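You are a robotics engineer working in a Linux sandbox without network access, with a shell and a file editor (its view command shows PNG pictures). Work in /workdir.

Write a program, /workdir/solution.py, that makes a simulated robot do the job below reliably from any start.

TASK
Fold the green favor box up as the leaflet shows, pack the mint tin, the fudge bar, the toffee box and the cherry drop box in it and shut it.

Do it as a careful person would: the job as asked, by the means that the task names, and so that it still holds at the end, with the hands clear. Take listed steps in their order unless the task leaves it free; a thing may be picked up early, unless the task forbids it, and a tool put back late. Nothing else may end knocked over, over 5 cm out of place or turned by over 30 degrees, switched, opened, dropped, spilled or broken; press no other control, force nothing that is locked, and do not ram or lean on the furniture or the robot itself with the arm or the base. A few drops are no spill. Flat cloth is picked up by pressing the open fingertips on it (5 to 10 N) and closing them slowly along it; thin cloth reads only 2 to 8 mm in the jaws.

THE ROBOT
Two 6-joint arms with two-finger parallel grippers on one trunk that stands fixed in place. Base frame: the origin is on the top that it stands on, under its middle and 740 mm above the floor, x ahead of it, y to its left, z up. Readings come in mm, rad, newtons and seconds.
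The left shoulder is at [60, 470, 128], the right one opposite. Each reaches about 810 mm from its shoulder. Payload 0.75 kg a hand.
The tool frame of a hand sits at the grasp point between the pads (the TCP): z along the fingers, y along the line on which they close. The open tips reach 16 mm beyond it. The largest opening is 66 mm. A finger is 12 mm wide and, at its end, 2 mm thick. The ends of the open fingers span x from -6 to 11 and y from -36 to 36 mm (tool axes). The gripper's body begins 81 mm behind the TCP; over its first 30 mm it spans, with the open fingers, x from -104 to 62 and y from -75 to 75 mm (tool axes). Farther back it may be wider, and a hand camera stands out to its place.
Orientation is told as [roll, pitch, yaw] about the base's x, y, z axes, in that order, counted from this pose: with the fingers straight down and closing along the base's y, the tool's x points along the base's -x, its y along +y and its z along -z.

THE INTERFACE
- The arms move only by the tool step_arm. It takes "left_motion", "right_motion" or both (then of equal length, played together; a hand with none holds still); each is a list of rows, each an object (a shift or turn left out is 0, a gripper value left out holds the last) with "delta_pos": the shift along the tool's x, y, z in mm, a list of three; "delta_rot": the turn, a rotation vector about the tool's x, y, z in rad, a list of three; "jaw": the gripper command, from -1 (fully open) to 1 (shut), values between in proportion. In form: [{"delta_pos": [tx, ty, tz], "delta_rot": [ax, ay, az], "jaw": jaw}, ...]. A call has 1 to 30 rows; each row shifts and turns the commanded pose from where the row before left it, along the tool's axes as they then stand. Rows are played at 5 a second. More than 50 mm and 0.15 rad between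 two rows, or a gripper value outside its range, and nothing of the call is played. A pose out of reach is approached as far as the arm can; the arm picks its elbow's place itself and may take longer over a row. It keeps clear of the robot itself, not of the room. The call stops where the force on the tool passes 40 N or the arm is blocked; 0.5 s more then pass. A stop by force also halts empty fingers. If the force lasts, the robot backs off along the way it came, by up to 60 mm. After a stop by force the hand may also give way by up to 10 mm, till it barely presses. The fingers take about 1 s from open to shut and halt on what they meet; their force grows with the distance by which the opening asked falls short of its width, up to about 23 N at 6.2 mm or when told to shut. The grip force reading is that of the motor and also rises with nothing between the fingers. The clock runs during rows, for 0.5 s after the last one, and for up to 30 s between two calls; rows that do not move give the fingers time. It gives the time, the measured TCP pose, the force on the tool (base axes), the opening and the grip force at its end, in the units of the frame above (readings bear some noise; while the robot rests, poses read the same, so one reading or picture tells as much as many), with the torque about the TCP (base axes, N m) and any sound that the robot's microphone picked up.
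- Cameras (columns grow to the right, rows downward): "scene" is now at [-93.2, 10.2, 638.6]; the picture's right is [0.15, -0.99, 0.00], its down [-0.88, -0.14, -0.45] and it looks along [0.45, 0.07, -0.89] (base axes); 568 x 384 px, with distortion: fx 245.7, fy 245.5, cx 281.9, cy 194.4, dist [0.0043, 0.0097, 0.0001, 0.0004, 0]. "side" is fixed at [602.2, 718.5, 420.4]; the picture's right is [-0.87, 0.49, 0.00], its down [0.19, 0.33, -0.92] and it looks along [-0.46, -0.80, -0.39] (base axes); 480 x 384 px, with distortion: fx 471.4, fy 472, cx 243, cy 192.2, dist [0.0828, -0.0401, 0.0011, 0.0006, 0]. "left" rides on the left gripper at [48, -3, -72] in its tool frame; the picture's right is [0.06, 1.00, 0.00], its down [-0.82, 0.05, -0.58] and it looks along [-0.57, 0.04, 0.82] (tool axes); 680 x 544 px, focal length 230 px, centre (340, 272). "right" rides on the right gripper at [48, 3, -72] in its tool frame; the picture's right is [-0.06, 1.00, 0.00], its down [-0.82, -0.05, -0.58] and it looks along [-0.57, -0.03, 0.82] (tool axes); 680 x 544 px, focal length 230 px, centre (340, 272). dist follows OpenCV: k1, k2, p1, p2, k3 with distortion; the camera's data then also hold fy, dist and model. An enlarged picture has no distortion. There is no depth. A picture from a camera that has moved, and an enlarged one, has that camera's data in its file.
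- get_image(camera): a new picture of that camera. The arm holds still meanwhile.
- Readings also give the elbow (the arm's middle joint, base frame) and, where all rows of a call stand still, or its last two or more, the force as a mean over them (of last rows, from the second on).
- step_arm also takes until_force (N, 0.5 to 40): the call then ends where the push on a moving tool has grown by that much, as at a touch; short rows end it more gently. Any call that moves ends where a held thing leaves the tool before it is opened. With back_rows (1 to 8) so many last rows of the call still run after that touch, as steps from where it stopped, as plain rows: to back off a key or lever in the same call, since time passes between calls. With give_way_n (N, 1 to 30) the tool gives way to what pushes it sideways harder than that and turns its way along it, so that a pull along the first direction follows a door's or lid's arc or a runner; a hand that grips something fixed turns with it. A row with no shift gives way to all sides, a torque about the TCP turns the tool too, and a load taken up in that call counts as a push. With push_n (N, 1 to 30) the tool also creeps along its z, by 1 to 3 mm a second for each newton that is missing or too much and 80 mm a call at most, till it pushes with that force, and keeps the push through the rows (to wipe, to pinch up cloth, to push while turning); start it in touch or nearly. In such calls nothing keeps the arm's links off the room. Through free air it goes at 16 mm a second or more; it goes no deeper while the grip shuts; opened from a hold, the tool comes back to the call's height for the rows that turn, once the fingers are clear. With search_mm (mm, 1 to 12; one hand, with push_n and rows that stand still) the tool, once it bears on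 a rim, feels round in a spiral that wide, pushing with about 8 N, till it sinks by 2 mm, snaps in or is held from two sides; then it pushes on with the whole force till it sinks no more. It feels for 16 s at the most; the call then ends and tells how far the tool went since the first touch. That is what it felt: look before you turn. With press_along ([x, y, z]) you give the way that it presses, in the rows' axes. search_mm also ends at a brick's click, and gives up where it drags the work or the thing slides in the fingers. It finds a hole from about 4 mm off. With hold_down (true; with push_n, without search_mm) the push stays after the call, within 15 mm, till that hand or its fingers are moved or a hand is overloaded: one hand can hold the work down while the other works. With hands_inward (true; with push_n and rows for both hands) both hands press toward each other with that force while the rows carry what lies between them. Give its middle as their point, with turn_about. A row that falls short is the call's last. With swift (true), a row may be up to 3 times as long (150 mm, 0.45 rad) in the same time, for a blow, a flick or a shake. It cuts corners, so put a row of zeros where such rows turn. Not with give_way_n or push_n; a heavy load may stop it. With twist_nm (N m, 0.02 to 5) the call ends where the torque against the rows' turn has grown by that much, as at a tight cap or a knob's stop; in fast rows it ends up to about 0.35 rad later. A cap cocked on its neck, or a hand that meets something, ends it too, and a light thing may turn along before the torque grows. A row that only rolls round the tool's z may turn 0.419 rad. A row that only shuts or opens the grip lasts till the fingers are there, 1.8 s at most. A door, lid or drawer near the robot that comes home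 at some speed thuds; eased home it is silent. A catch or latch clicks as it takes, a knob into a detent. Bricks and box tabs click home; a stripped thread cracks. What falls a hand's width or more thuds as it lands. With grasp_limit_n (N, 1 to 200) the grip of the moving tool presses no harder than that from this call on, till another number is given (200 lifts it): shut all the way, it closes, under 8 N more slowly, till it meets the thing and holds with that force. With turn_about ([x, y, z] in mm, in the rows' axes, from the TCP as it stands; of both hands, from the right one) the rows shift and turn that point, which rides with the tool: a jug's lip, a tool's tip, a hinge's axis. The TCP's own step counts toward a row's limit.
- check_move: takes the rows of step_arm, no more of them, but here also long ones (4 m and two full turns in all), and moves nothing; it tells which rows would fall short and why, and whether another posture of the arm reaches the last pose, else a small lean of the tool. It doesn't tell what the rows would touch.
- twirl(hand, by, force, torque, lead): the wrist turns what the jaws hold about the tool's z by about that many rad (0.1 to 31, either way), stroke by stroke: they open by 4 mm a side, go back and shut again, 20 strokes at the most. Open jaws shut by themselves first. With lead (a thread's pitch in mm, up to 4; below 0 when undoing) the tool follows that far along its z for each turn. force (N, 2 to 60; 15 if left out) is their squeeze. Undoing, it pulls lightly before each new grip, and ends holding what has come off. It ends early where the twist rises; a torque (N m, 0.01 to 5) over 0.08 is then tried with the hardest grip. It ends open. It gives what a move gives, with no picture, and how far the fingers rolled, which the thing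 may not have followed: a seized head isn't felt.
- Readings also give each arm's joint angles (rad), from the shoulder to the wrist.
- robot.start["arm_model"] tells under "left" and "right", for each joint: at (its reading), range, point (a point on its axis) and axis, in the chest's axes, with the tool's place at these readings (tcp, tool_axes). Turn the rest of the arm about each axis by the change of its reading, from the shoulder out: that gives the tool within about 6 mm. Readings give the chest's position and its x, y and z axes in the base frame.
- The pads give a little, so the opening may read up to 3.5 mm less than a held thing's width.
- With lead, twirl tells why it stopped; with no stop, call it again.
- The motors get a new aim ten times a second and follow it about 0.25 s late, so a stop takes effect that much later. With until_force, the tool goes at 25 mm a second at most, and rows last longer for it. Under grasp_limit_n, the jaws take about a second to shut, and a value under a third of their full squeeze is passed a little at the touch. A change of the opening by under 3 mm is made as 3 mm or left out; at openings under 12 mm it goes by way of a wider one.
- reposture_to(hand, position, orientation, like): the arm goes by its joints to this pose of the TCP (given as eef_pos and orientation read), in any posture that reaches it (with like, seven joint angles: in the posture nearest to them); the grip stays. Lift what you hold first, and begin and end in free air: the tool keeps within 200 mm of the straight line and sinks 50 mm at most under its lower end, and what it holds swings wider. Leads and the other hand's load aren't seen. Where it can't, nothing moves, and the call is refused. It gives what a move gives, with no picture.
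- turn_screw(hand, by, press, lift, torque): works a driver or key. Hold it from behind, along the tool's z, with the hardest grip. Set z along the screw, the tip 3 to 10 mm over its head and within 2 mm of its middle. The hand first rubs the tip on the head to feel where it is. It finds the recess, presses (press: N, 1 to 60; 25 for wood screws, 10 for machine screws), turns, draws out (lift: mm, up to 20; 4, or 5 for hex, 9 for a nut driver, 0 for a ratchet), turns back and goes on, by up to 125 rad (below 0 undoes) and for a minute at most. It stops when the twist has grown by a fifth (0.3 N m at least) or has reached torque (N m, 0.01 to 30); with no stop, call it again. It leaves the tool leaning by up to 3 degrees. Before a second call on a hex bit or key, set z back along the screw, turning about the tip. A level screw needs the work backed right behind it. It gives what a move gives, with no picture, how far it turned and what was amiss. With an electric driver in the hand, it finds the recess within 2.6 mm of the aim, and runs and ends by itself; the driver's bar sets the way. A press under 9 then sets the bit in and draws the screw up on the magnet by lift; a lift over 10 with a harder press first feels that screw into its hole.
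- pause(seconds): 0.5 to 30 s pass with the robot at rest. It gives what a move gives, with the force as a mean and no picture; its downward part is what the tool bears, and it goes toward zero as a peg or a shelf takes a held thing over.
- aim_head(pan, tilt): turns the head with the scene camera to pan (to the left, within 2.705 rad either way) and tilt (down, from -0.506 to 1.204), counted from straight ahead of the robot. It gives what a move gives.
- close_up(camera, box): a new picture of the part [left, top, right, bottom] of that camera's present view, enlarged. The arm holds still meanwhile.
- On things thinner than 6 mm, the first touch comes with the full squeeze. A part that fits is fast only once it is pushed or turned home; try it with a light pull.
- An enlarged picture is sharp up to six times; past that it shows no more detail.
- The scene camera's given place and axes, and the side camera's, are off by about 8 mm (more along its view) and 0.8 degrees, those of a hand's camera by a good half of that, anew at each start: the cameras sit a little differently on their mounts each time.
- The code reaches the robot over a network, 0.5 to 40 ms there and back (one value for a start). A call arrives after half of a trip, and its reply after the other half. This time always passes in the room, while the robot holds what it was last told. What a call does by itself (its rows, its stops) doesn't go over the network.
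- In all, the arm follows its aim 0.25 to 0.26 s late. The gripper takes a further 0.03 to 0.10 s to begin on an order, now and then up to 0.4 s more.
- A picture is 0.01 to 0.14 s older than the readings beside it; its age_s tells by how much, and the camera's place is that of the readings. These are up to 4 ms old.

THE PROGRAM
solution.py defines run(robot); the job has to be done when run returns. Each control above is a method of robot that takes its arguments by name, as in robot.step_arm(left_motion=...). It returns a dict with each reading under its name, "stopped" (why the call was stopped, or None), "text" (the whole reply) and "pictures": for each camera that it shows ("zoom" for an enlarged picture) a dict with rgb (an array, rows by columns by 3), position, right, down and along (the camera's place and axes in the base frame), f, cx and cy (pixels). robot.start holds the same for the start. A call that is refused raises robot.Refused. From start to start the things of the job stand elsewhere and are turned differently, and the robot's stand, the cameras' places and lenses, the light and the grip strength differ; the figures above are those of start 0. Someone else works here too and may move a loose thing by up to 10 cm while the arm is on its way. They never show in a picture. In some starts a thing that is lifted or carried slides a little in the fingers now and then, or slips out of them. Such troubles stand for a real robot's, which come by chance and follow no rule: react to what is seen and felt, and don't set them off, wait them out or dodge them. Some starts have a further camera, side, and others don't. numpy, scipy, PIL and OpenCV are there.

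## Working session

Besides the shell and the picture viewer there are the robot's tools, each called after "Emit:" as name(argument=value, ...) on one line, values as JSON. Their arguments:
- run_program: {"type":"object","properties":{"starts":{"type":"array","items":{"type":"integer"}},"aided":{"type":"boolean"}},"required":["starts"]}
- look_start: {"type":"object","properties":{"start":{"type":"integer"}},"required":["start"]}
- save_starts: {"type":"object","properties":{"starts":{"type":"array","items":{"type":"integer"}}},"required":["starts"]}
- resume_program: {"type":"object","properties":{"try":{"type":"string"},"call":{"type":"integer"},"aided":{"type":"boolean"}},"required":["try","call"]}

Start 0 reads:
time_s: 0.0
left_eef_pos: [351.0, 228.0, 250.4]
left_orientation: [0.007, 0.009, 0.0]
left_force: [0.0, -0.1, 0.6]
left_torque: [-0.02, 0.0, 0.03]
left_finger_gap: 66.0
left_finger_force: 0.1
left_joint angles: [0.695, 0.077, 0.0, 1.403, 0.0, 1.676, 0.693]
left_elbow: [123.1, 417.0, 423.1]
right_eef_pos: [344.5, -82.4, 205.3]
right_orientation: [-0.01, 0.009, 0.002]
right_force: [-0.1, 1.3, -0.3]
right_torque: [-0.03, 0.0, 0.02]
right_finger_gap: 66.0
right_finger_force: 0.1
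right_joint angles: [0.937, 0.454, 0.0, 1.005, 0.002, 1.696, 0.935]
right_elbow: [169.9, -321.2, 372.1]
chest position: [-0.1, -0.1, 128.1]
chest axes: [[1.0, 0.0004, 0.0], [-0.0004, 1.0, 0.0], [0.0, 0.0, 1.0]]
head pan, tilt: [0.152, 1.103]
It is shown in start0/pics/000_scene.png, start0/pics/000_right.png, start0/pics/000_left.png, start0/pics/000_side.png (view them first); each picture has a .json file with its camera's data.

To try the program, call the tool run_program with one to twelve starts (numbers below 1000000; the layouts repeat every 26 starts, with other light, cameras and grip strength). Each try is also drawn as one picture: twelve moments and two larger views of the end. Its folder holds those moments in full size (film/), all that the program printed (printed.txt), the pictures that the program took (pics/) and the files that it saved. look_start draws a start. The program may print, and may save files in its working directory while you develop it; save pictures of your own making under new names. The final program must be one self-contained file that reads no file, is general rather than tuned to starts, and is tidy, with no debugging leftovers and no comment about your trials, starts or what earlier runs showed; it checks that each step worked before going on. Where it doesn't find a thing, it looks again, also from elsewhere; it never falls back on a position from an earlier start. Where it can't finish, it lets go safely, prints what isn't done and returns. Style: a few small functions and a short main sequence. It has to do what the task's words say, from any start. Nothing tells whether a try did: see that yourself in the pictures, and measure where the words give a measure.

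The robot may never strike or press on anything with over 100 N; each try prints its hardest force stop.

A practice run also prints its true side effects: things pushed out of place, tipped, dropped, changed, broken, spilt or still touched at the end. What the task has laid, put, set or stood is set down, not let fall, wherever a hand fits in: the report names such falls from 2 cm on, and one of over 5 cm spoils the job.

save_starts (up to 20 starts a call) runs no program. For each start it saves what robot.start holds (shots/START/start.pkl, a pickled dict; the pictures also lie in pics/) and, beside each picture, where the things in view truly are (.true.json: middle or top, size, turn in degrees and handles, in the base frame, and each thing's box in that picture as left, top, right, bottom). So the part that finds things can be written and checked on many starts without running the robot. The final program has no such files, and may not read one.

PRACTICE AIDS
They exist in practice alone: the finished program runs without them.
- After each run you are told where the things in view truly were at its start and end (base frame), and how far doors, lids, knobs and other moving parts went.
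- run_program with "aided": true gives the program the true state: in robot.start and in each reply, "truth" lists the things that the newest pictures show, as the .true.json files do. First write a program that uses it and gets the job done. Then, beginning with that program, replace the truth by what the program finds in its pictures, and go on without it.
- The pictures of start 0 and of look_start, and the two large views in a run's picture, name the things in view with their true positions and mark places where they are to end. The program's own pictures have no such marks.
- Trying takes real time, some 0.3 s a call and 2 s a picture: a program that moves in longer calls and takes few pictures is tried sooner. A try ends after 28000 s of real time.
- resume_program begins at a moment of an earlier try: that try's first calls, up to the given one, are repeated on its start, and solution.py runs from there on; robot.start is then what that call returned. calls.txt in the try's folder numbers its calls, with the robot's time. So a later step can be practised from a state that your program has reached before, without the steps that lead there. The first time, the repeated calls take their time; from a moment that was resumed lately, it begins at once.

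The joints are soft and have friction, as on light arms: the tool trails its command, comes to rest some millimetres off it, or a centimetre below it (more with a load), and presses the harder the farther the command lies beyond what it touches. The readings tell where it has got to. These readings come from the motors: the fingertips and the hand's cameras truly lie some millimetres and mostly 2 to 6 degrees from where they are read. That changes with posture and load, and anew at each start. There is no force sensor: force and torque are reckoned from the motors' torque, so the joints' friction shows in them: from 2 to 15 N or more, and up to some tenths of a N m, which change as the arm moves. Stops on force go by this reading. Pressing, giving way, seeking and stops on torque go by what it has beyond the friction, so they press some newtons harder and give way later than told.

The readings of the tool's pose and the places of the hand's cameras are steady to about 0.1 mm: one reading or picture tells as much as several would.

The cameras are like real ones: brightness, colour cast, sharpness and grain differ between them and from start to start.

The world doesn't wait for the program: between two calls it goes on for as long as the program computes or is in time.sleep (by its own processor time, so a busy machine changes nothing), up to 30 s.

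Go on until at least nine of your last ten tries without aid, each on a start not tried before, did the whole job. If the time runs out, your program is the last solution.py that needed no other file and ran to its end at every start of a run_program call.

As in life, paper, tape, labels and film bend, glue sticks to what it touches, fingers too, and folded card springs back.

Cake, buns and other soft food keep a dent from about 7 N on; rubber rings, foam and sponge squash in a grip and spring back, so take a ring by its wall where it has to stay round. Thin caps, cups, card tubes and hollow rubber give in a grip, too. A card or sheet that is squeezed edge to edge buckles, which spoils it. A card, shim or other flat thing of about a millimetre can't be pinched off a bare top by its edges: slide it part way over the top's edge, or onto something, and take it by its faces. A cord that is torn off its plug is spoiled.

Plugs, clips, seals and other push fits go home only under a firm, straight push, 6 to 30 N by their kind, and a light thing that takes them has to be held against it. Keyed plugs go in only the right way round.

```bash
cd /workdir; ls -laR . | head -60; cat start0/pics/*.json; nproc; free -g; python3 -c "import sys, cv2, scipy, numpy; print(sys.version, cv2.__version__, scipy.__version__, numpy.__version__)"
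```

```text
.:
total 16
drwxr-xr-x  4 agent agent 4096 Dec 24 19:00 .
drwxr-xr-x 22 root  root  4096 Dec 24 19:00 ..
drwxr-xr-x  2 agent agent 4096 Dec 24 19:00 pics
drwxr-xr-x  3 agent agent 4096 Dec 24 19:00 start0

./pics:
total 8
drwxr-xr-x 2 agent agent 4096 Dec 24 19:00 .
drwxr-xr-x 4 agent agent 4096 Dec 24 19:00 ..

./start0:
total 12
drwxr-xr-x 3 agent agent 4096 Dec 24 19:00 .
drwxr-xr-x 4 agent agent 4096 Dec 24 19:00 ..
drwxr-xr-x 2 agent agent 4096 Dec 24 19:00 pics

./start0/pics:
total 1516
drwxr-xr-x 2 agent agent   4096 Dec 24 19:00 .
drwxr-xr-x 3 agent agent   4096 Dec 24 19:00 ..
-rw-r--r-- 1 agent agent    193 Jan  1  1970 000_left.json
-rw-r--r-- 1 agent agent 487660 Jan  1  1970 000_left.png
-rw-r--r-- 1 agent agent    197 Jan  1  1970 000_right.json
-rw-r--r-- 1 agent agent 419523 Jan  1  1970 000_right.png
-rw-r--r-- 1 agent agent    271 Jan  1  1970 000_scene.json
-rw-r--r-- 1 agent agent 334769 Jan  1  1970 000_scene.png
-rw-r--r-- 1 agent agent    273 Jan  1  1970 000_side.json
-rw-r--r-- 1 agent agent 276325 Jan  1  1970 000_side.png
{"position": [304.2, 223.9, 321.7], "right": [-0.0605, 0.9982, 0.0084], "down": [0.8207, 0.045, 0.5696], "along": [0.568, 0.0413, -0.8219], "f": 230.1, "cx": 340.0, "cy": 272.0, "age_s": 0.041}{"position": [297.9, -78.6, 277.4], "right": [0.0576, 0.9983, -0.0106], "down": [0.8206, -0.0413, 0.5699], "along": [0.5686, -0.0415, -0.8216], "f": 230.1, "cx": 340.0, "cy": 272.0, "age_s": 0.033}{"position": [-93.2, 10.2, 638.6], "right": [0.1517, -0.9884, 0.0], "down": [-0.8823, -0.1354, -0.4507], "along": [0.4455, 0.0684, -0.8927], "f": 245.7, "cx": 281.9, "cy": 194.4, "fy": 245.5, "dist": [0.0043, 0.0097, 0.0001, 0.0004, 0], "model": "radial", "age_s": 0.029}{"position": [602.2, 718.5, 420.4], "right": [-0.8692, 0.4944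, 0.0], "down": [0.1904, 0.3347, -0.9229], "along": [-0.4563, -0.8022, -0.3851], "f": 471.4, "cx": 243.0, "cy": 192.2, "fy": 472.0, "dist": [0.0828, -0.0401, 0.0011, 0.0006, 0], "model": "radial", "age_s": 0.075}2
               total        used        free      shared  buff/cache   available
Mem:               3           0           3           0           0           3
Swap:              0           0           0
3.13.15 (main, Aug  5 2026, 12:25:43) [GCC 15.3.0] 4.12.0 1.16.1 2.3.5
```

View /workdir/start0/pics/000_scene.png

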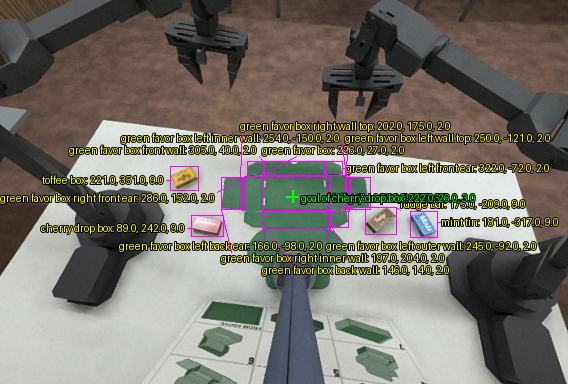

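View /workdir/start0/pics/000_right.png

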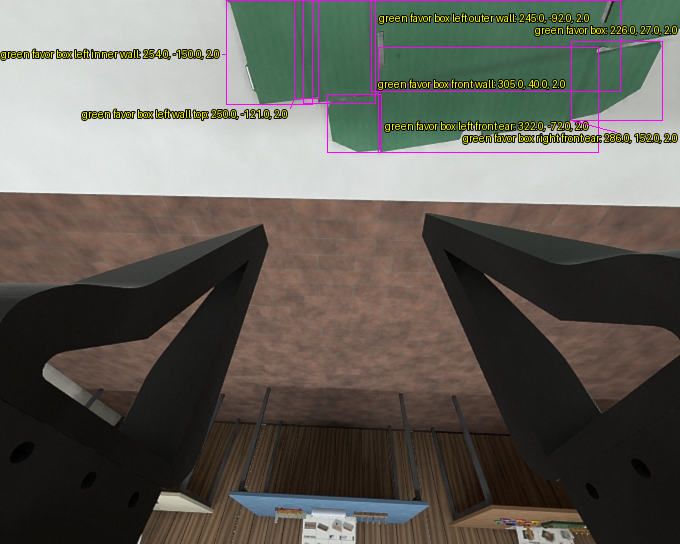

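View /workdir/start0/pics/000_left.png

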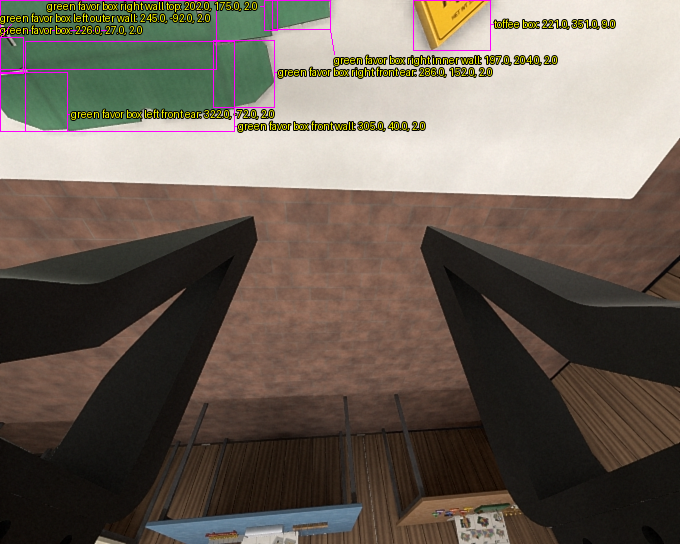

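View /workdir/start0/pics/000_side.png

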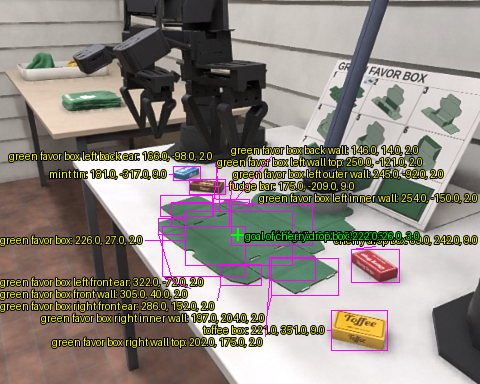

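Emit:
save_starts(starts=[0,1,2,3,4,5,6,7,8,9,10,11,12])

```text
shots/0: start.pkl, pics/000_scene.true.json, pics/000_right.true.json, pics/000_left.true.json, pics/000_side.true.json
shots/1: start.pkl, pics/000_scene.true.json, pics/000_right.true.json, pics/000_left.true.json, pics/000_side.true.json
shots/2: start.pkl, pics/000_scene.true.json, pics/000_right.true.json, pics/000_left.true.json, pics/000_side.true.json
shots/3: start.pkl, pics/000_scene.true.json, pics/000_right.true.json, pics/000_left.true.json, pics/000_side.true.json
shots/4: start.pkl, pics/000_scene.true.json, pics/000_right.true.json, pics/000_left.true.json, pics/000_side.true.json
shots/5: start.pkl, pics/000_scene.true.json, pics/000_right.true.json, pics/000_left.true.json, pics/000_side.true.json
shots/6: start.pkl, pics/000_scene.true.json, pics/000_right.true.json, pics/000_left.true.json, pics/000_side.true.json
shots/7: start.pkl, pics/000_scene.true.json, pics/000_right.true.json, pics/000_left.true.json, pics/000_side.true.json
shots/8: start.pkl, pics/000_scene.true.json, pics/000_right.true.json, pics/000_left.true.json, pics/000_side.true.json
shots/9: start.pkl, pics/000_scene.true.json, pics/000_right.true.json, pics/000_left.true.json, pics/000_side.true.json
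shots/10: start.pkl, pics/000_scene.true.json, pics/000_right.true.json, pics/000_left.true.json, pics/000_side.true.json
shots/11: start.pkl, pics/000_scene.true.json, pics/000_right.true.json, pics/000_left.true.json, pics/000_side.true.json
shots/12: start.pkl, pics/000_scene.true.json, pics/000_right.true.json, pics/000_left.true.json, pics/000_side.true.json
```

```bash
cd /workdir; ls shots/0 shots/0/pics; cat shots/0/pics/000_scene.true.json; echo; python3 -c "
import pickle
d=pickle.load(open('shots/0/start.pkl','rb'))
for k,v in d.items():
    if k=='pictures':
        for c,p in v.items(): print(c,{a:(b if a!='rgb' else b.shape) for a,b in p.items()})
    else: print(k,repr(v))
"
```

```text
shots/0:
pics
start.pkl

shots/0/pics:
000_left.json
000_left.png
000_left.true.json
000_right.json
000_right.png
000_right.true.json
000_scene.json
000_scene.png
000_scene.true.json
000_side.json
000_side.png
000_side.true.json
{"time_s": 0.0, "things": [{"name": "green favor box", "centre": [226.0, 27.0, 2.0], "size": [186.0, 108.0, 3.0], "yaw": 99.0, "tilt": 0, "foot_top_z": [0.0, 3.0], "box": [262, 175, 330, 211]}, {"name": "mint tin", "centre": [181.0, -317.0, 9.0], "size": [60.0, 40.0, 17.0], "yaw": -153.0, "tilt": 0, "foot_top_z": [0.0, 17.0], "box": [410, 211, 437, 237]}, {"name": "green favor box inside", "top": [222.0, 26.0, 3.0], "size": [142.0, 81.0], "yaw": 99.0}, {"name": "fudge bar", "centre": [175.0, -209.0, 9.0], "size": [75.0, 34.0, 17.0], "yaw": -44.0, "tilt": 0, "foot_top_z": [0.0, 17.0], "box": [365, 207, 396, 234]}, {"name": "toffee box", "centre": [221.0, 351.0, 9.0], "size": [65.0, 42.0, 17.0], "yaw": 131.0, "tilt": 0, "foot_top_z": [0.0, 17.0], "box": [170, 166, 198, 190]}, {"name": "cherry drop box", "centre": [89.0, 242.0, 9.0], "size": [70.0, 36.0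, 17.0], "yaw": -93.0, "tilt": 0, "foot_top_z": [0.0, 17.0], "box": [191, 215, 223, 236]}, {"name": "green favor box left front ear", "centre": [322.0, -72.0, 2.0], "handles": [[321.0, -91.0, 2.0]], "moves": "turns", "axis": [-0.99, -0.16, 0.0], "pivot": [320.0, -49.0, 2.0], "now": -0.0, "shut_open": [90.0, 0.0], "box": [324, 161, 342, 175]}, {"name": "green favor box left outer wall", "centre": [245.0, -92.0, 2.0], "moves": "turns", "axis": [-0.99, -0.16, 0.0], "pivot": [241.0, -65.0, 2.0], "now": -0.0, "shut_open": [90.0, 0.0], "box": [326, 175, 349, 211]}, {"name": "green favor box left wall top", "centre": [250.0, -121.0, 2.0], "moves": "turns", "axis": [-0.99, -0.16, 0.0], "pivot": [249.0, -118.0, 2.0], "now": 0.0, "shut_open": [90.0, 0.0], "box": [345, 177, 351, 209]}, {"name": "green favor box left inner wall", "centre": [254.0, -150.0, 2.0], "handles": [[257.0, -168.0, 2.0]], "moves": "turns", "axis": [-0.99, -0.16, 0.0], "pivot": [250.0, -124.0, 2.0], "now": 0.0, "shut_open": [90.0, 0.0], "box": [346, 177, 370, 209]}, {"name": "green favor box front wall", "centre": [305.0, 40.0, 2.0], "moves": "turns", "axis": [0.16, -0.99, 0.0], "pivot": [279.0, 36.0, 2.0], "now": 0.0, "shut_open": [90.0, 0.0], "box": [263, 161, 325, 176]}, {"name": "green favor box right front ear", "centre": [286.0, 152.0, 2.0], "handles": [[279.0, 169.0, 2.0]], "moves": "turns", "axis": [0.99, 0.16, 0.0], "pivot": [292.0, 129.0, 2.0], "now": -0.0, "shut_open": [90.0, 0.0], "box": [247, 161, 264, 176]}, {"name": "green favor box left back ear", "centre": [166.0, -98.0, 2.0], "handles": [[173.0, -115.0, 2.0]], "moves": "turns", "axis": [-0.99, -0.16, 0.0], "pivot": [160.0, -75.0, 2.0], "now": 0.0, "shut_open": [90.0, 0.0], "box": [329, 211, 348, 227]}, {"name": "green favor box right inner wall",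 "centre": [197.0, 204.0, 2.0], "handles": [[194.0, 222.0, 2.0]], "moves": "turns", "axis": [0.99, 0.16, 0.0], "pivot": [201.0, 178.0, 2.0], "now": 0.0, "shut_open": [90.0, 0.0], "box": [221, 177, 242, 209]}, {"name": "green favor box right wall top", "centre": [202.0, 175.0, 2.0], "moves": "turns", "axis": [0.99, 0.16, 0.0], "pivot": [202.0, 171.0, 2.0], "now": 0.0, "shut_open": [90.0, 0.0], "box": [240, 177, 245, 209]}, {"name": "green favor box back wall", "centre": [146.0, 14.0, 2.0], "moves": "turns", "axis": [-0.16, 0.99, 0.0], "pivot": [173.0, 18.0, 2.0], "now": -0.0, "shut_open": [90.0, 0.0], "box": [262, 210, 330, 229]}]}
stopped None
text 'time_s: 0.0\nleft_eef_pos: [351.0, 228.0, 250.4]\nleft_orientation: [0.007, 0.009, 0.0]\nleft_force: [0.0, -0.1, 0.6]\nleft_torque: [-0.02, 0.0, 0.03]\nleft_finger_gap: 66.0\nleft_finger_force: 0.1\nleft_joint angles: [0.695, 0.077, 0.0, 1.403, 0.0, 1.676, 0.693]\nleft_elbow: [123.1, 417.0, 423.1]\nright_eef_pos: [344.5, -82.4, 205.3]\nright_orientation: [-0.01, 0.009, 0.002]\nright_force: [-0.1, 1.3, -0.3]\nright_torque: [-0.03, 0.0, 0.02]\nright_finger_gap: 66.0\nright_finger_force: 0.1\nright_joint angles: [0.937, 0.454, 0.0, 1.005, 0.002, 1.696, 0.935]\nright_elbow: [169.9, -321.2, 372.1]\nchest position: [-0.1, -0.1, 128.1]\nchest axes: [[1.0, 0.0004, 0.0], [-0.0004, 1.0, 0.0], [0.0, 0.0, 1.0]]\nhead pan, tilt: [0.152, 1.103]'
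time_s 0.0
left_eef_pos [351.0, 228.0, 250.4]
left_orientation [0.007, 0.009, 0.0]
left_force [0.0, -0.1, 0.6]
left_torque [-0.02, 0.0, 0.03]
left_finger_gap 66.0
left_finger_force 0.1
left_joint angles [0.695, 0.077, 0.0, 1.403, 0.0, 1.676, 0.693]
left_elbow [123.1, 417.0, 423.1]
right_eef_pos [344.5, -82.4, 205.3]
right_orientation [-0.01, 0.009, 0.002]
right_force [-0.1, 1.3, -0.3]
right_torque [-0.03, 0.0, 0.02]
right_finger_gap 66.0
right_finger_force 0.1
right_joint angles [0.937, 0.454, 0.0, 1.005, 0.002, 1.696, 0.935]
right_elbow [169.9, -321.2, 372.1]
chest position [-0.1, -0.1, 128.1]
chest axes [[1.0, 0.0004, 0.0], [-0.0004, 1.0, 0.0], [0.0, 0.0, 1.0]]
head pan, tilt [0.152, 1.103]
scene {'position': array([-93.2,  10.2, 638.6]), 'right': array([ 0.1517, -0.9884,  0.    ]), 'down': array([-0.8823, -0.1354, -0.4507]), 'along': array([ 0.4455,  0.0684, -0.8927]), 'f': 245.7, 'cx': 281.9, 'cy': 194.4, 'fy': 245.5, 'dist': array([0.0043, 0.0097, 0.0001, 0.0004, 0.    ]), 'model': 'radial', 'age_s': 0.029, 'rgb': (384, 568, 3)}
right {'position': array([297.9, -78.6, 277.4]), 'right': array([ 0.0576,  0.9983, -0.0106]), 'down': array([ 0.8206, -0.0413,  0.5699]), 'along': array([ 0.5686, -0.0415, -0.8216]), 'f': 230.1, 'cx': 340.0, 'cy': 272.0, 'age_s': 0.033, 'rgb': (544, 680, 3)}
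left {'position': array([304.2, 223.9, 321.7]), 'right': array([-0.0605,  0.9982,  0.0084]), 'down': array([0.8207, 0.045 , 0.5696]), 'along': array([ 0.568 ,  0.0413, -0.8219]), 'f': 230.1, 'cx': 340.0, 'cy': 272.0, 'age_s': 0.041, 'rgb': (544, 680, 3)}
side {'position': array([602.2, 718.5, 420.4]), 'right': array([-0.8692,  0.4944,  0.    ]), 'down': array([ 0.1904,  0.3347, -0.9229]), 'along': array([-0.4563, -0.8022, -0.3851]), 'f': 471.4, 'cx': 243.0, 'cy': 192.2, 'fy': 472.0, 'dist': array([ 0.0828, -0.0401,  0.0011,  0.0006,  0.    ]), 'model': 'radial', 'age_s': 0.075, 'rgb': (384, 480, 3)}
arm_model {'left': {'at': [0.69377, 0.07627, 0.0, 1.40272, 0.00017, 1.67464, 0.69307], 'range': [[-3.05433, 3.05433], [-1.81514, 1.22173], [0.0, 0.0], [0.03491, 3.10669], [-3.05433, 3.05433], [-1.8326, 2.19911], [-3.05433, 3.05433]], 'point': [[60.0, 470.0, -48.0], [60.0, 470.0, 0.0], [60.0, 470.0, 0.0], [123.2, 417.4, 294.6], [276.3, 290.0, 312.9], [352.9, 226.4, 322.1], [351.9, 227.2, 217.4]], 'axis': [[0.0, 0.0, -1.0], [0.6395, 0.7688, 0.0], [0.0, 0.0, 0.0], [0.6395, 0.7688, 0.0], [-0.7656, 0.6368, -0.0916], [0.6395, 0.7688, -0.0002], [0.0095, -0.0077, 0.9999]], 'slides': [False, False, False, False, False, False, False], 'tcp': [351.1, 227.9, 122.4], 'tool_axes': [[-1.0, -0.0001, 0.0087], [0.0, 1.0, 0.0077], [-0.0087, 0.0077, -0.9999]]}, 'right': {'at': [0.93707, 0.45413, 0.0, 1.00461, 0.00105, 1.69663, 0.93497], 'range': [[-3.05433, 3.05433], [-1.81514, 1.22173], [0.0, 0.0], [0.03491, 3.10669], [-3.05433, 3.05433], [-1.8326, 2.19911], [-3.05433, 3.05433]], 'point': [[60.0, -470.0, -48.0], [60.0, -470.0, 0.0], [60.0, -470.0, 0.0], [169.6, -320.8, 243.5], [287.3, -160.7, 265.9], [346.1, -80.6, 277.1], [345.2, -81.7, 172.3]], 'axis': [[0.0, 0.0, 1.0], [-0.8059, 0.5921, 0.0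], [0.0, 0.0, 0.0], [-0.8059, 0.5921, 0.0], [0.5884, 0.8008, 0.1119], [-0.8059, 0.592, 0.0011], [-0.009, -0.0104, -0.9999]], 'slides': [False, False, False, False, False, False, False], 'tcp': [344.4, -82.7, 77.4], 'tool_axes': [[-1.0, -0.0014, 0.0083], [-0.0015, 0.9999, -0.0104], [-0.0082, -0.0104, -0.9999]]}}
```

Emit:
save_starts(starts=[13,14,15,16,17,18,19,20,21,22,23,24,25])

```text
shots/13: start.pkl, pics/000_scene.true.json, pics/000_right.true.json, pics/000_left.true.json, pics/000_side.true.json
shots/14: start.pkl, pics/000_scene.true.json, pics/000_right.true.json, pics/000_left.true.json, pics/000_side.true.json
shots/15: start.pkl, pics/000_scene.true.json, pics/000_right.true.json, pics/000_left.true.json, pics/000_side.true.json
shots/16: start.pkl, pics/000_scene.true.json, pics/000_right.true.json, pics/000_left.true.json, pics/000_side.true.json
shots/17: start.pkl, pics/000_scene.true.json, pics/000_right.true.json, pics/000_left.true.json, pics/000_side.true.json
shots/18: start.pkl, pics/000_scene.true.json, pics/000_right.true.json, pics/000_left.true.json, pics/000_side.true.json
shots/19: start.pkl, pics/000_scene.true.json, pics/000_right.true.json, pics/000_left.true.json, pics/000_side.true.json
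shots/20: start.pkl, pics/000_scene.true.json, pics/000_right.true.json, pics/000_left.true.json, pics/000_side.true.json
shots/21: start.pkl, pics/000_scene.true.json, pics/000_right.true.json, pics/000_left.true.json, pics/000_side.true.json
shots/22: start.pkl, pics/000_scene.true.json, pics/000_right.true.json, pics/000_left.true.json, pics/000_side.true.json
shots/23: start.pkl, pics/000_scene.true.json, pics/000_right.true.json, pics/000_left.true.json, pics/000_side.true.json
shots/24: start.pkl, pics/000_scene.true.json, pics/000_right.true.json, pics/000_left.true.json, pics/000_side.true.json
shots/25: start.pkl, pics/000_scene.true.json, pics/000_right.true.json, pics/000_left.true.json, pics/000_side.true.json
```

```bash
cd /workdir; mkdir -p tmp; python3 -c "
import pickle, json, glob, numpy as np, cv2
ims=[]
for s in range(26):
    d=pickle.load(open(f'shots/{s}/start.pkl','rb'))
    th={}
    for f in glob.glob(f'shots/{s}/pics/*.true.json'):
        for t in json.load(open(f))['things']: th[t['name']]=t
    b=th['green favor box']
    print(s,list(d['pictures']),b['centre'],b['size'],b['yaw'], 'L',d['left_eef_pos'],'R',d['right_eef_pos'], d['head pan, tilt'], d['pictures']['scene']['position'], d['chest position'])
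    print('    ',[(n,t['centre'],t['size'],t['yaw']) for n,t in th.items() if 'favor' not in n])
    ims.append(d['pictures']['scene']['rgb'])
print(set(i.shape for i in ims))
ims=[cv2.resize(i,(568,384)) for i in ims]
for k in range(3):
    sub=ims[k*9:k*9+9]
    while len(sub)<9: sub.append(np.zeros_like(ims[0]))
    cv2.imwrite(f'tmp/m{k}.png',np.vstack([np.hstack(sub[r*3:r*3+3]) for r in range(3)])[...,::-1])
"
```

```text
0 ['scene', 'right', 'left', 'side'] [226.0, 27.0, 2.0] [186.0, 108.0, 3.0] 99.0 L [351.0, 228.0, 250.4] R [344.5, -82.4, 205.3] [0.152, 1.103] [-93.2  10.2 638.6] [-0.1, -0.1, 128.1]
     [('mint tin', [181.0, -317.0, 9.0], [60.0, 40.0, 17.0], -153.0), ('fudge bar', [175.0, -209.0, 9.0], [75.0, 34.0, 17.0], -44.0), ('toffee box', [221.0, 351.0, 9.0], [65.0, 42.0, 17.0], 131.0), ('cherry drop box', [89.0, 242.0, 9.0], [70.0, 36.0, 17.0], -93.0)]
1 ['scene', 'right', 'left', 'side'] [223.0, -13.0, 2.0] [186.0, 108.0, 3.0] 79.0 L [382.8, 169.8, 206.1] R [318.2, -156.7, 274.2] [-0.047, 1.14] [-95.4  -3.1 636.1] [0.0, 0.0, 127.9]
     [('mint tin', [277.0, -246.0, 9.0], [60.0, 40.0, 17.0], 25.0), ('fudge bar', [107.0, -317.0, 9.0], [75.0, 34.0, 17.0], -98.0), ('toffee box', [136.0, 320.0, 9.0], [65.0, 42.0, 17.0], 153.0), ('cherry drop box', [287.0, 281.0, 9.0], [70.0, 36.0, 17.0], 132.0)]
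2 ['scene', 'right', 'left', 'side'] [178.0, 5.0, 2.0] [186.0, 108.0, 3.0] 67.0 L [381.5, 171.7, 205.7] R [320.4, -150.9, 206.3] [-0.051, 1.201] [-100.4   -3.   632.4] [-0.3, 0.1, 127.9]
     [('mint tin', [254.0, -357.0, 9.0], [60.0, 40.0, 17.0], 57.0), ('fudge bar', [26.0, -249.0, 9.0], [75.0, 34.0, 17.0], 147.0), ('toffee box', [162.0, 310.0, 9.0], [65.0, 42.0, 17.0], 91.0), ('cherry drop box', [307.0, 250.0, 9.0], [70.0, 36.0, 17.0], 17.0)]
3 ['scene', 'right', 'left', 'side'] [242.0, -32.0, 2.0] [186.0, 108.0, 3.0] 100.0 L [351.3, 47.7, 205.0] R [355.5, -220.4, 207.4] [-0.119, 1.098] [-92.5  -8.1 638.9] [-0.0, 0.1, 128.2]
     [('mint tin', [195.0, -305.0, 9.0], [60.0, 40.0, 17.0], -110.0), ('fudge bar', [254.0, -413.0, 9.0], [75.0, 34.0, 17.0], 9.0), ('toffee box', [164.0, 260.0, 9.0], [65.0, 42.0, 17.0], -3.0), ('cherry drop box', [268.0, 266.0, 9.0], [70.0, 36.0, 17.0], 169.0)]
4 ['scene', 'right', 'left', 'side'] [177.0, -7.0, 2.0] [186.0, 108.0, 3.0] 73.0 L [332.8, 254.2, 259.7] R [335.4, -114.0, 206.3] [0.246, 1.133] [-96.7  16.  636.7] [-0.0, 0.0, 127.9]
     [('mint tin', [242.0, -267.0, 9.0], [60.0, 40.0, 17.0], 24.0), ('fudge bar', [23.0, -182.0, 9.0], [75.0, 34.0, 17.0], -178.0), ('toffee box', [217.0, 301.0, 9.0], [65.0, 42.0, 17.0], 11.0), ('cherry drop box', [103.0, 346.0, 9.0], [70.0, 36.0, 17.0], 11.0)]
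5 ['scene', 'right', 'left', 'side'] [274.0, 98.0, 2.0] [186.0, 108.0, 3.0] 115.0 L [286.3, 209.1, 304.7] R [346.6, -73.4, 205.0] [0.162, 1.012] [-86.5  12.1 645. ] [0.0, -0.0, 127.8]
     [('mint tin', [182.0, -308.0, 9.0], [60.0, 40.0, 17.0], 54.0), ('fudge bar', [301.0, -346.0, 9.0], [75.0, 34.0, 17.0], -158.0), ('toffee box', [295.0, 372.0, 9.0], [65.0, 42.0, 17.0], -5.0), ('cherry drop box', [77.0, 316.0, 9.0], [70.0, 36.0, 17.0], 61.0)]
6 ['scene', 'right', 'left', 'side'] [222.0, -74.0, 2.0] [186.0, 108.0, 3.0] 74.0 L [349.4, 60.1, 204.5] R [328.7, -259.4, 288.3] [-0.003, 1.016] [-8.580e+01 -2.000e-01  6.448e+02] [-0.0, -0.2, 128.0]
     [('mint tin', [228.0, -429.0, 9.0], [60.0, 40.0, 17.0], 20.0), ('fudge bar', [77.0, -267.0, 9.0], [75.0, 34.0, 17.0], -157.0), ('toffee box', [188.0, 369.0, 9.0], [65.0, 42.0, 17.0], -25.0), ('cherry drop box', [167.0, 226.0, 9.0], [70.0, 36.0, 17.0], -78.0)]
7 ['scene', 'right', 'left', 'side'] [220.0, -121.0, 2.0] [186.0, 108.0, 3.0] 85.0 L [395.5, 470.6, 203.6] R [361.6, -453.8, 323.0] [0.038, 1.145] [-95.7   2.5 635.8] [-0.0, -0.2, 128.0]
     [('mint tin', [80.0, -299.0, 9.0], [60.0, 40.0, 17.0], 0.0), ('fudge bar', [235.0, -371.0, 9.0], [75.0, 34.0, 17.0], -94.0), ('toffee box', [225.0, 150.0, 9.0], [65.0, 42.0, 17.0], 79.0), ('cherry drop box', [113.0, 320.0, 9.0], [70.0, 36.0, 17.0], 68.0)]
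8 ['scene', 'right', 'left', 'side'] [201.0, 6.0, 2.0] [186.0, 108.0, 3.0] 121.0 L [323.0, 146.1, 267.7] R [321.5, -149.2, 226.9] [0.122, 1.093] [-92.    8.4 639.3] [-0.1, -0.2, 128.0]
     [('mint tin', [87.0, -304.0, 9.0], [60.0, 40.0, 17.0], 114.0), ('fudge bar', [207.0, -342.0, 9.0], [75.0, 34.0, 17.0], -148.0), ('toffee box', [214.0, 378.0, 9.0], [65.0, 42.0, 17.0], -158.0), ('cherry drop box', [81.0, 330.0, 9.0], [70.0, 36.0, 17.0], -154.0)]
9 ['scene', 'right', 'left', 'side'] [269.0, 13.0, 2.0] [186.0, 108.0, 3.0] 121.0 L [375.4, 183.7, 206.9] R [322.0, -147.7, 248.5] [0.168, 1.114] [-94.1  11.1 637.9] [-0.1, 0.1, 128.1]
     [('mint tin', [239.0, -232.0, 9.0], [60.0, 40.0, 17.0], 65.0), ('fudge bar', [90.0, -223.0, 9.0], [75.0, 34.0, 17.0], -95.0), ('toffee box', [221.0, 365.0, 9.0], [65.0, 42.0, 17.0], 8.0), ('cherry drop box', [71.0, 149.0, 9.0], [70.0, 36.0, 17.0], -143.0)]
10 ['scene', 'right', 'left', 'side'] [243.0, -31.0, 2.0] [186.0, 108.0, 3.0] 58.0 L [340.1, 99.0, 205.9] R [313.1, -165.8, 262.3] [0.175, 1.052] [-89.5  12.4 642.2] [-0.1, 0.0, 128.0]
     [('mint tin', [171.0, -289.0, 9.0], [60.0, 40.0, 17.0], -143.0), ('fudge bar', [345.0, -277.0, 9.0], [75.0, 34.0, 17.0], 113.0), ('toffee box', [321.0, 225.0, 9.0], [65.0, 42.0, 17.0], 58.0), ('cherry drop box', [86.0, 277.0, 9.0], [70.0, 36.0, 17.0], 73.0)]
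11 ['scene', 'right', 'left', 'side'] [264.0, -20.0, 2.0] [186.0, 108.0, 3.0] 66.0 L [340.4, 98.0, 205.3] R [369.6, -194.1, 207.3] [0.058, 1.134] [-95.    3.7 636.5] [0.1, 0.0, 127.9]
     [('mint tin', [285.0, -310.0, 9.0], [60.0, 40.0, 17.0], -92.0), ('fudge bar', [313.0, -438.0, 9.0], [75.0, 34.0, 17.0], -135.0), ('toffee box', [54.0, 249.0, 9.0], [65.0, 42.0, 17.0], -58.0), ('cherry drop box', [202.0, 362.0, 9.0], [70.0, 36.0, 17.0], -98.0)]
12 ['scene', 'right', 'left', 'side'] [173.0, -8.0, 2.0] [186.0, 108.0, 3.0] 87.0 L [335.4, 114.2, 244.3] R [422.7, -268.7, 206.2] [-0.087, 1.079] [-90.8  -6.  640.2] [-0.0, 0.1, 128.1]
     [('mint tin', [201.0, -425.0, 9.0], [60.0, 40.0, 17.0], 142.0), ('fudge bar', [297.0, -240.0, 9.0], [75.0, 34.0, 17.0], 105.0), ('toffee box', [62.0, 280.0, 9.0], [65.0, 42.0, 17.0], 73.0), ('cherry drop box', [237.0, 323.0, 9.0], [70.0, 36.0, 17.0], -154.0)]
13 ['scene', 'right', 'left', 'side'] [226.0, -41.0, 2.0] [186.0, 108.0, 3.0] 56.0 L [347.0, 72.6, 205.2] R [362.6, -209.3, 229.4] [-0.087, 0.998] [-84.9  -6.6 646.1] [0.0, -0.0, 128.0]
     [('mint tin', [203.0, -439.0, 9.0], [60.0, 40.0, 17.0], -61.0), ('fudge bar', [126.0, -285.0, 9.0], [75.0, 34.0, 17.0], 114.0), ('toffee box', [197.0, 299.0, 9.0], [65.0, 42.0, 17.0], -112.0), ('cherry drop box', [301.0, 239.0, 9.0], [70.0, 36.0, 17.0], -131.0)]
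14 ['scene', 'right', 'left', 'side'] [171.0, -24.0, 2.0] [186.0, 108.0, 3.0] 108.0 L [340.9, 96.3, 206.0] R [306.2, -178.5, 271.9] [-0.038, 1.211] [-101.3   -2.3  631.7] [-0.0, 0.0, 128.1]
     [('mint tin', [301.0, -195.0, 9.0], [60.0, 40.0, 17.0], 86.0), ('fudge bar', [280.0, -336.0, 9.0], [75.0, 34.0, 17.0], -74.0), ('toffee box', [115.0, 266.0, 9.0], [65.0, 42.0, 17.0], 100.0), ('cherry drop box', [-1.0, 216.0, 9.0], [70.0, 36.0, 17.0], -46.0)]
15 ['scene', 'right', 'left', 'side'] [195.0, -5.0, 2.0] [186.0, 108.0, 3.0] 81.0 L [333.0, 120.4, 206.1] R [314.1, -163.7, 256.7] [-0.101, 1.103] [-92.7  -6.9 638.6] [0.0, 0.0, 128.1]
     [('mint tin', [272.0, -214.0, 9.0], [60.0, 40.0, 17.0], 153.0), ('fudge bar', [155.0, -314.0, 9.0], [75.0, 34.0, 17.0], 8.0), ('toffee box', [312.0, 154.0, 9.0], [65.0, 42.0, 17.0], 130.0), ('cherry drop box', [274.0, 250.0, 9.0], [70.0, 36.0, 17.0], 166.0)]
16 ['scene', 'right', 'left', 'side'] [208.0, -30.0, 2.0] [186.0, 108.0, 3.0] 90.0 L [350.0, 55.7, 204.9] R [314.2, -162.9, 262.2] [0.182, 1.161] [-98.   11.3 634.8] [-0.1, -0.1, 128.0]
     [('mint tin', [233.0, -315.0, 9.0], [60.0, 40.0, 17.0], -48.0), ('fudge bar', [142.0, -334.0, 9.0], [75.0, 34.0, 17.0], -105.0), ('toffee box', [117.0, 328.0, 9.0], [65.0, 42.0, 17.0], -106.0), ('cherry drop box', [78.0, 213.0, 9.0], [70.0, 36.0, 17.0], -122.0)]
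17 ['scene', 'right', 'left', 'side'] [273.0, -3.0, 2.0] [186.0, 108.0, 3.0] 61.0 L [327.3, 136.7, 255.4] R [321.2, -149.8, 206.3] [0.038, 1.201] [-100.3    2.4  632.4] [-0.1, 0.0, 128.0]
     [('mint tin', [213.0, -304.0, 9.0], [60.0, 40.0, 17.0], -89.0), ('fudge bar', [79.0, -283.0, 9.0], [75.0, 34.0, 17.0], -53.0), ('toffee box', [243.0, 235.0, 9.0], [65.0, 42.0, 17.0], -169.0), ('cherry drop box', [35.0, 307.0, 9.0], [70.0, 36.0, 17.0], -125.0)]
18 ['scene', 'right', 'left', 'side'] [190.0, 52.0, 2.0] [186.0, 108.0, 3.0] 119.0 L [336.4, 249.7, 269.2] R [349.4, -57.9, 204.7] [0.052, 1.176] [-98.3   3.2 633.9] [0.1, 0.1, 128.0]
     [('mint tin', [116.0, -332.0, 9.0], [60.0, 40.0, 17.0], -158.0), ('fudge bar', [81.0, -240.0, 9.0], [75.0, 34.0, 17.0], 50.0), ('toffee box', [259.0, 279.0, 9.0], [65.0, 42.0, 17.0], 176.0), ('cherry drop box', [133.0, 328.0, 9.0], [70.0, 36.0, 17.0], 146.0)]
19 ['scene', 'right', 'left', 'side'] [246.0, 55.0, 2.0] [186.0, 108.0, 3.0] 97.0 L [361.1, 211.7, 207.2] R [342.5, -90.5, 231.4] [0.047, 1.04] [-87.7   3.4 642.9] [0.1, -0.1, 127.9]
     [('mint tin', [312.0, -305.0, 9.0], [60.0, 40.0, 17.0], 10.0), ('fudge bar', [221.0, -240.0, 9.0], [75.0, 34.0, 17.0], -165.0), ('toffee box', [316.0, 339.0, 9.0], [65.0, 42.0, 17.0], 43.0), ('cherry drop box', [86.0, 256.0, 9.0], [70.0, 36.0, 17.0], -15.0)]
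20 ['scene', 'right', 'left', 'side'] [162.0, 11.0, 2.0] [186.0, 108.0, 3.0] 81.0 L [367.7, 200.6, 206.7] R [281.7, -67.8, 256.8] [0.155, 1.157] [-97.5   9.8 635. ] [-0.1, 0.1, 128.2]
     [('mint tin', [122.0, -286.0, 9.0], [60.0, 40.0, 17.0], -12.0), ('fudge bar', [245.0, -244.0, 9.0], [75.0, 34.0, 17.0], -134.0), ('toffee box', [2.0, 231.0, 9.0], [65.0, 42.0, 17.0], -23.0), ('cherry drop box', [134.0, 340.0, 9.0], [70.0, 36.0, 17.0], -162.0)]
21 ['scene', 'right', 'left', 'side'] [171.0, -18.0, 2.0] [186.0, 108.0, 3.0] 118.0 L [333.4, 121.0, 242.5] R [330.8, -126.9, 235.7] [-0.044, 1.175] [-98.2  -2.6 634. ] [0.0, -0.0, 128.1]
     [('mint tin', [160.0, -354.0, 9.0], [60.0, 40.0, 17.0], -51.0), ('fudge bar', [67.0, -242.0, 9.0], [75.0, 34.0, 17.0], 9.0), ('toffee box', [97.0, 300.0, 9.0], [65.0, 42.0, 17.0], 151.0), ('cherry drop box', [275.0, 328.0, 9.0], [70.0, 36.0, 17.0], 121.0)]
22 ['scene', 'right', 'left', 'side'] [155.0, 23.0, 2.0] [186.0, 108.0, 3.0] 79.0 L [298.4, 192.1, 278.6] R [341.1, -95.5, 204.9] [-0.101, 1.14] [-95.5  -6.6 636.2] [0.0, -0.0, 127.9]
     [('mint tin', [296.0, -265.0, 9.0], [60.0, 40.0, 17.0], 15.0), ('fudge bar', [122.0, -277.0, 9.0], [75.0, 34.0, 17.0], 32.0), ('toffee box', [193.0, 320.0, 9.0], [65.0, 42.0, 17.0], 40.0), ('cherry drop box', [71.0, 288.0, 9.0], [70.0, 36.0, 17.0], 70.0)]
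23 ['scene', 'right', 'left', 'side'] [212.0, 28.0, 2.0] [186.0, 108.0, 3.0] 61.0 L [352.3, 226.6, 250.2] R [346.0, -75.9, 205.8] [0.187, 1.068] [-90.9  13.  641. ] [0.1, 0.1, 128.0]
     [('mint tin', [13.0, -240.0, 9.0], [60.0, 40.0, 17.0], -44.0), ('fudge bar', [330.0, -249.0, 9.0], [75.0, 34.0, 17.0], 132.0), ('toffee box', [280.0, 373.0, 9.0], [65.0, 42.0, 17.0], 145.0), ('cherry drop box', [172.0, 252.0, 9.0], [70.0, 36.0, 17.0], -110.0)]
24 ['scene', 'right', 'left', 'side'] [223.0, -11.0, 2.0] [186.0, 108.0, 3.0] 93.0 L [336.0, 113.6, 206.6] R [331.7, -123.0, 206.3] [0.131, 1.201] [-100.8    7.8  632.4] [0.1, 0.1, 128.0]
     [('mint tin', [26.0, -306.0, 9.0], [60.0, 40.0, 17.0], 116.0), ('fudge bar', [167.0, -274.0, 9.0], [75.0, 34.0, 17.0], -66.0), ('toffee box', [62.0, 231.0, 9.0], [65.0, 42.0, 17.0], -8.0), ('cherry drop box', [72.0, 339.0, 9.0], [70.0, 36.0, 17.0], 111.0)]
25 ['scene', 'right', 'left', 'side'] [241.0, -69.0, 2.0] [186.0, 108.0, 3.0] 115.0 L [351.9, 42.1, 204.9] R [334.9, -314.4, 270.4] [-0.084, 0.991] [-84.4  -6.3 646.6] [0.0, -0.1, 128.1]
     [('mint tin', [166.0, -320.0, 9.0], [60.0, 40.0, 17.0], -142.0), ('fudge bar', [268.0, -503.0, 9.0], [75.0, 34.0, 17.0], -46.0), ('toffee box', [283.0, 327.0, 9.0], [65.0, 42.0, 17.0], 91.0), ('cherry drop box', [113.0, 264.0, 9.0], [70.0, 36.0, 17.0], 177.0)]
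{(384, 568, 3)}
```

View /workdir/tmp/m0.png

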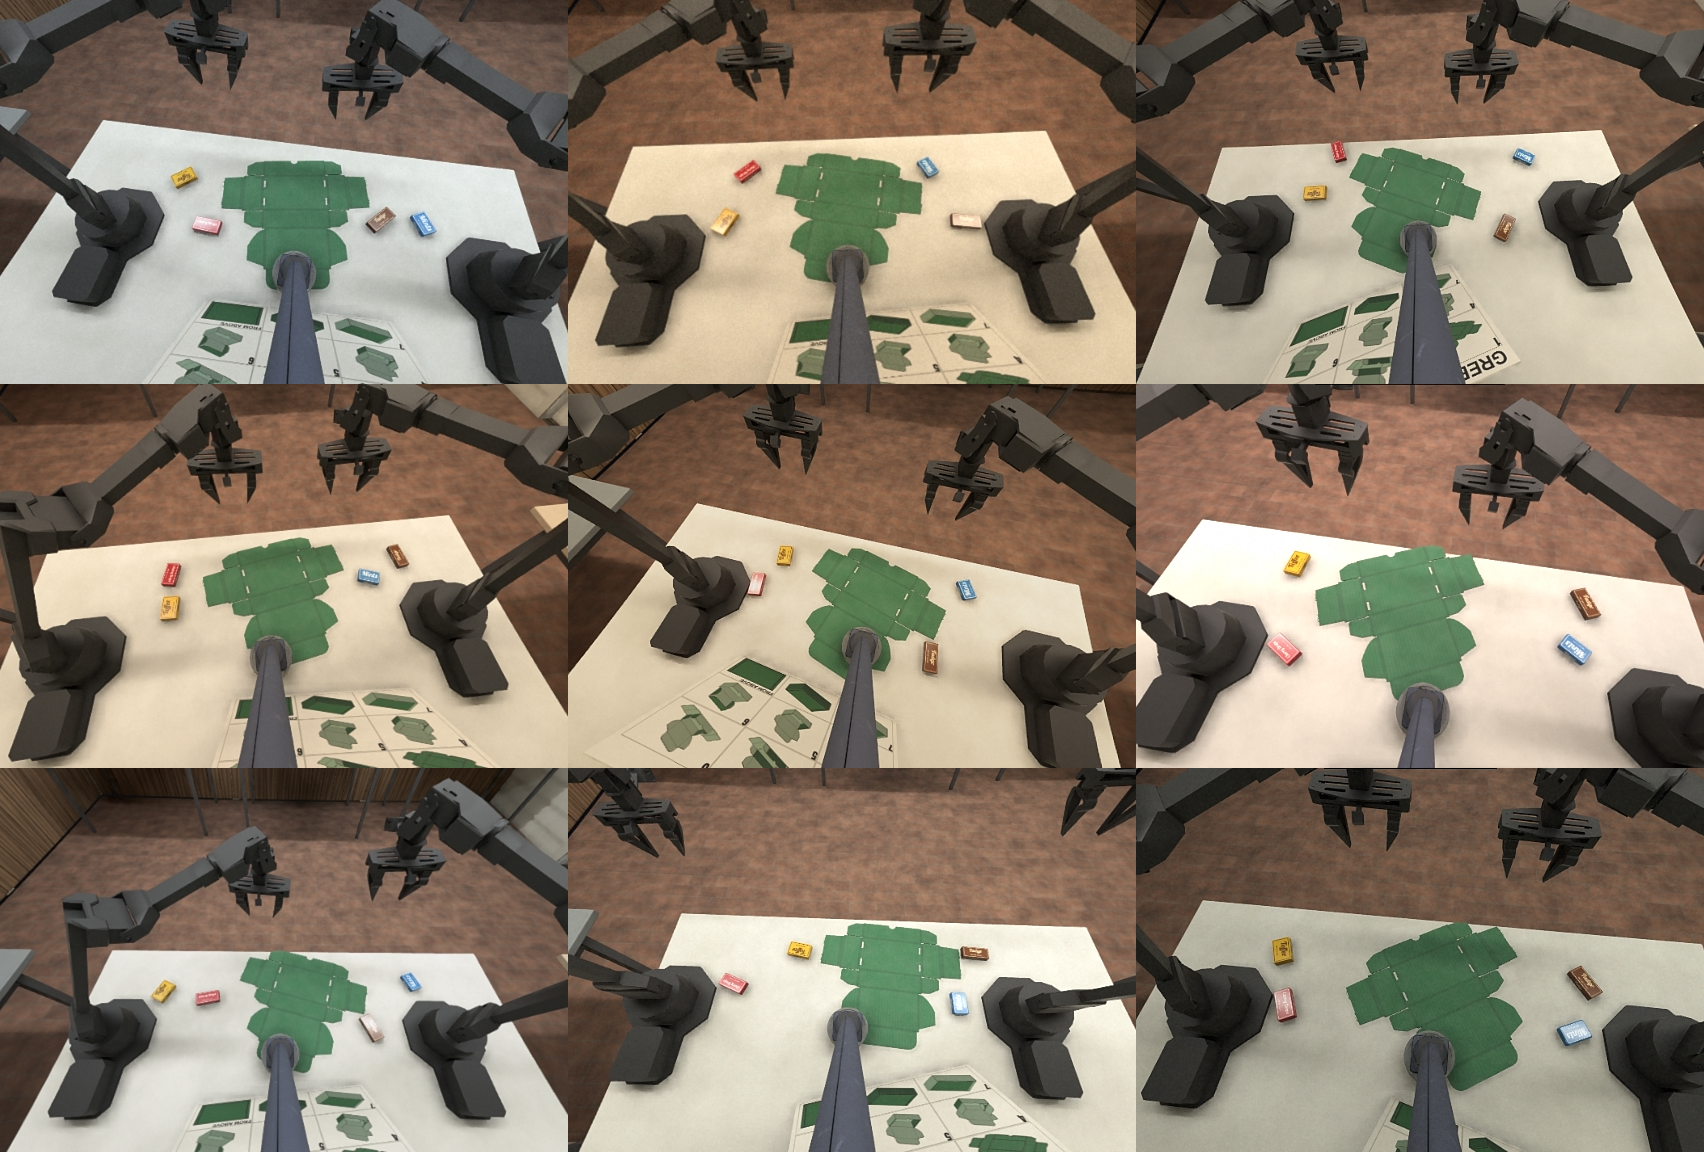

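```bash
cd /workdir; cat > solution.py <<'EOF'
import numpy as np, cv2, json
def save(name, r, key):
    p = r['pictures'][key]
    cv2.imwrite(name + '.png', p['rgb'][..., ::-1])
    print(name, {k: (np.round(v, 4).tolist() if k != 'model' else v) for k, v in p.items() if k != 'rgb'}, p['rgb'].shape)
def run(robot):
    print([m for m in dir(robot) if not m.startswith('_')])
    print(json.dumps(robot.start.get('truth')))
    save('a_side', robot.close_up(camera='side', box=[290, 50, 480, 240]), 'zoom')
    save('a_side2', robot.close_up(camera='side', box=[140, 150, 400, 330]), 'zoom')
    save('a_scene', robot.close_up(camera='scene', box=[205, 150, 385, 300]), 'zoom')
    r = robot.aim_head(pan=2.7, tilt=1.2)
    print(r['text'], list(r['pictures']))
    save('a_back', robot.get_image(camera='scene'), 'scene')
    r = robot.aim_head(pan=-2.7, tilt=1.2)
    save('a_back2', robot.get_image(camera='scene'), 'scene')
    r = robot.aim_head(pan=1.57, tilt=1.2)
    save('a_back3', robot.get_image(camera='scene'), 'scene')
EOF
```

```text
(no output)
```

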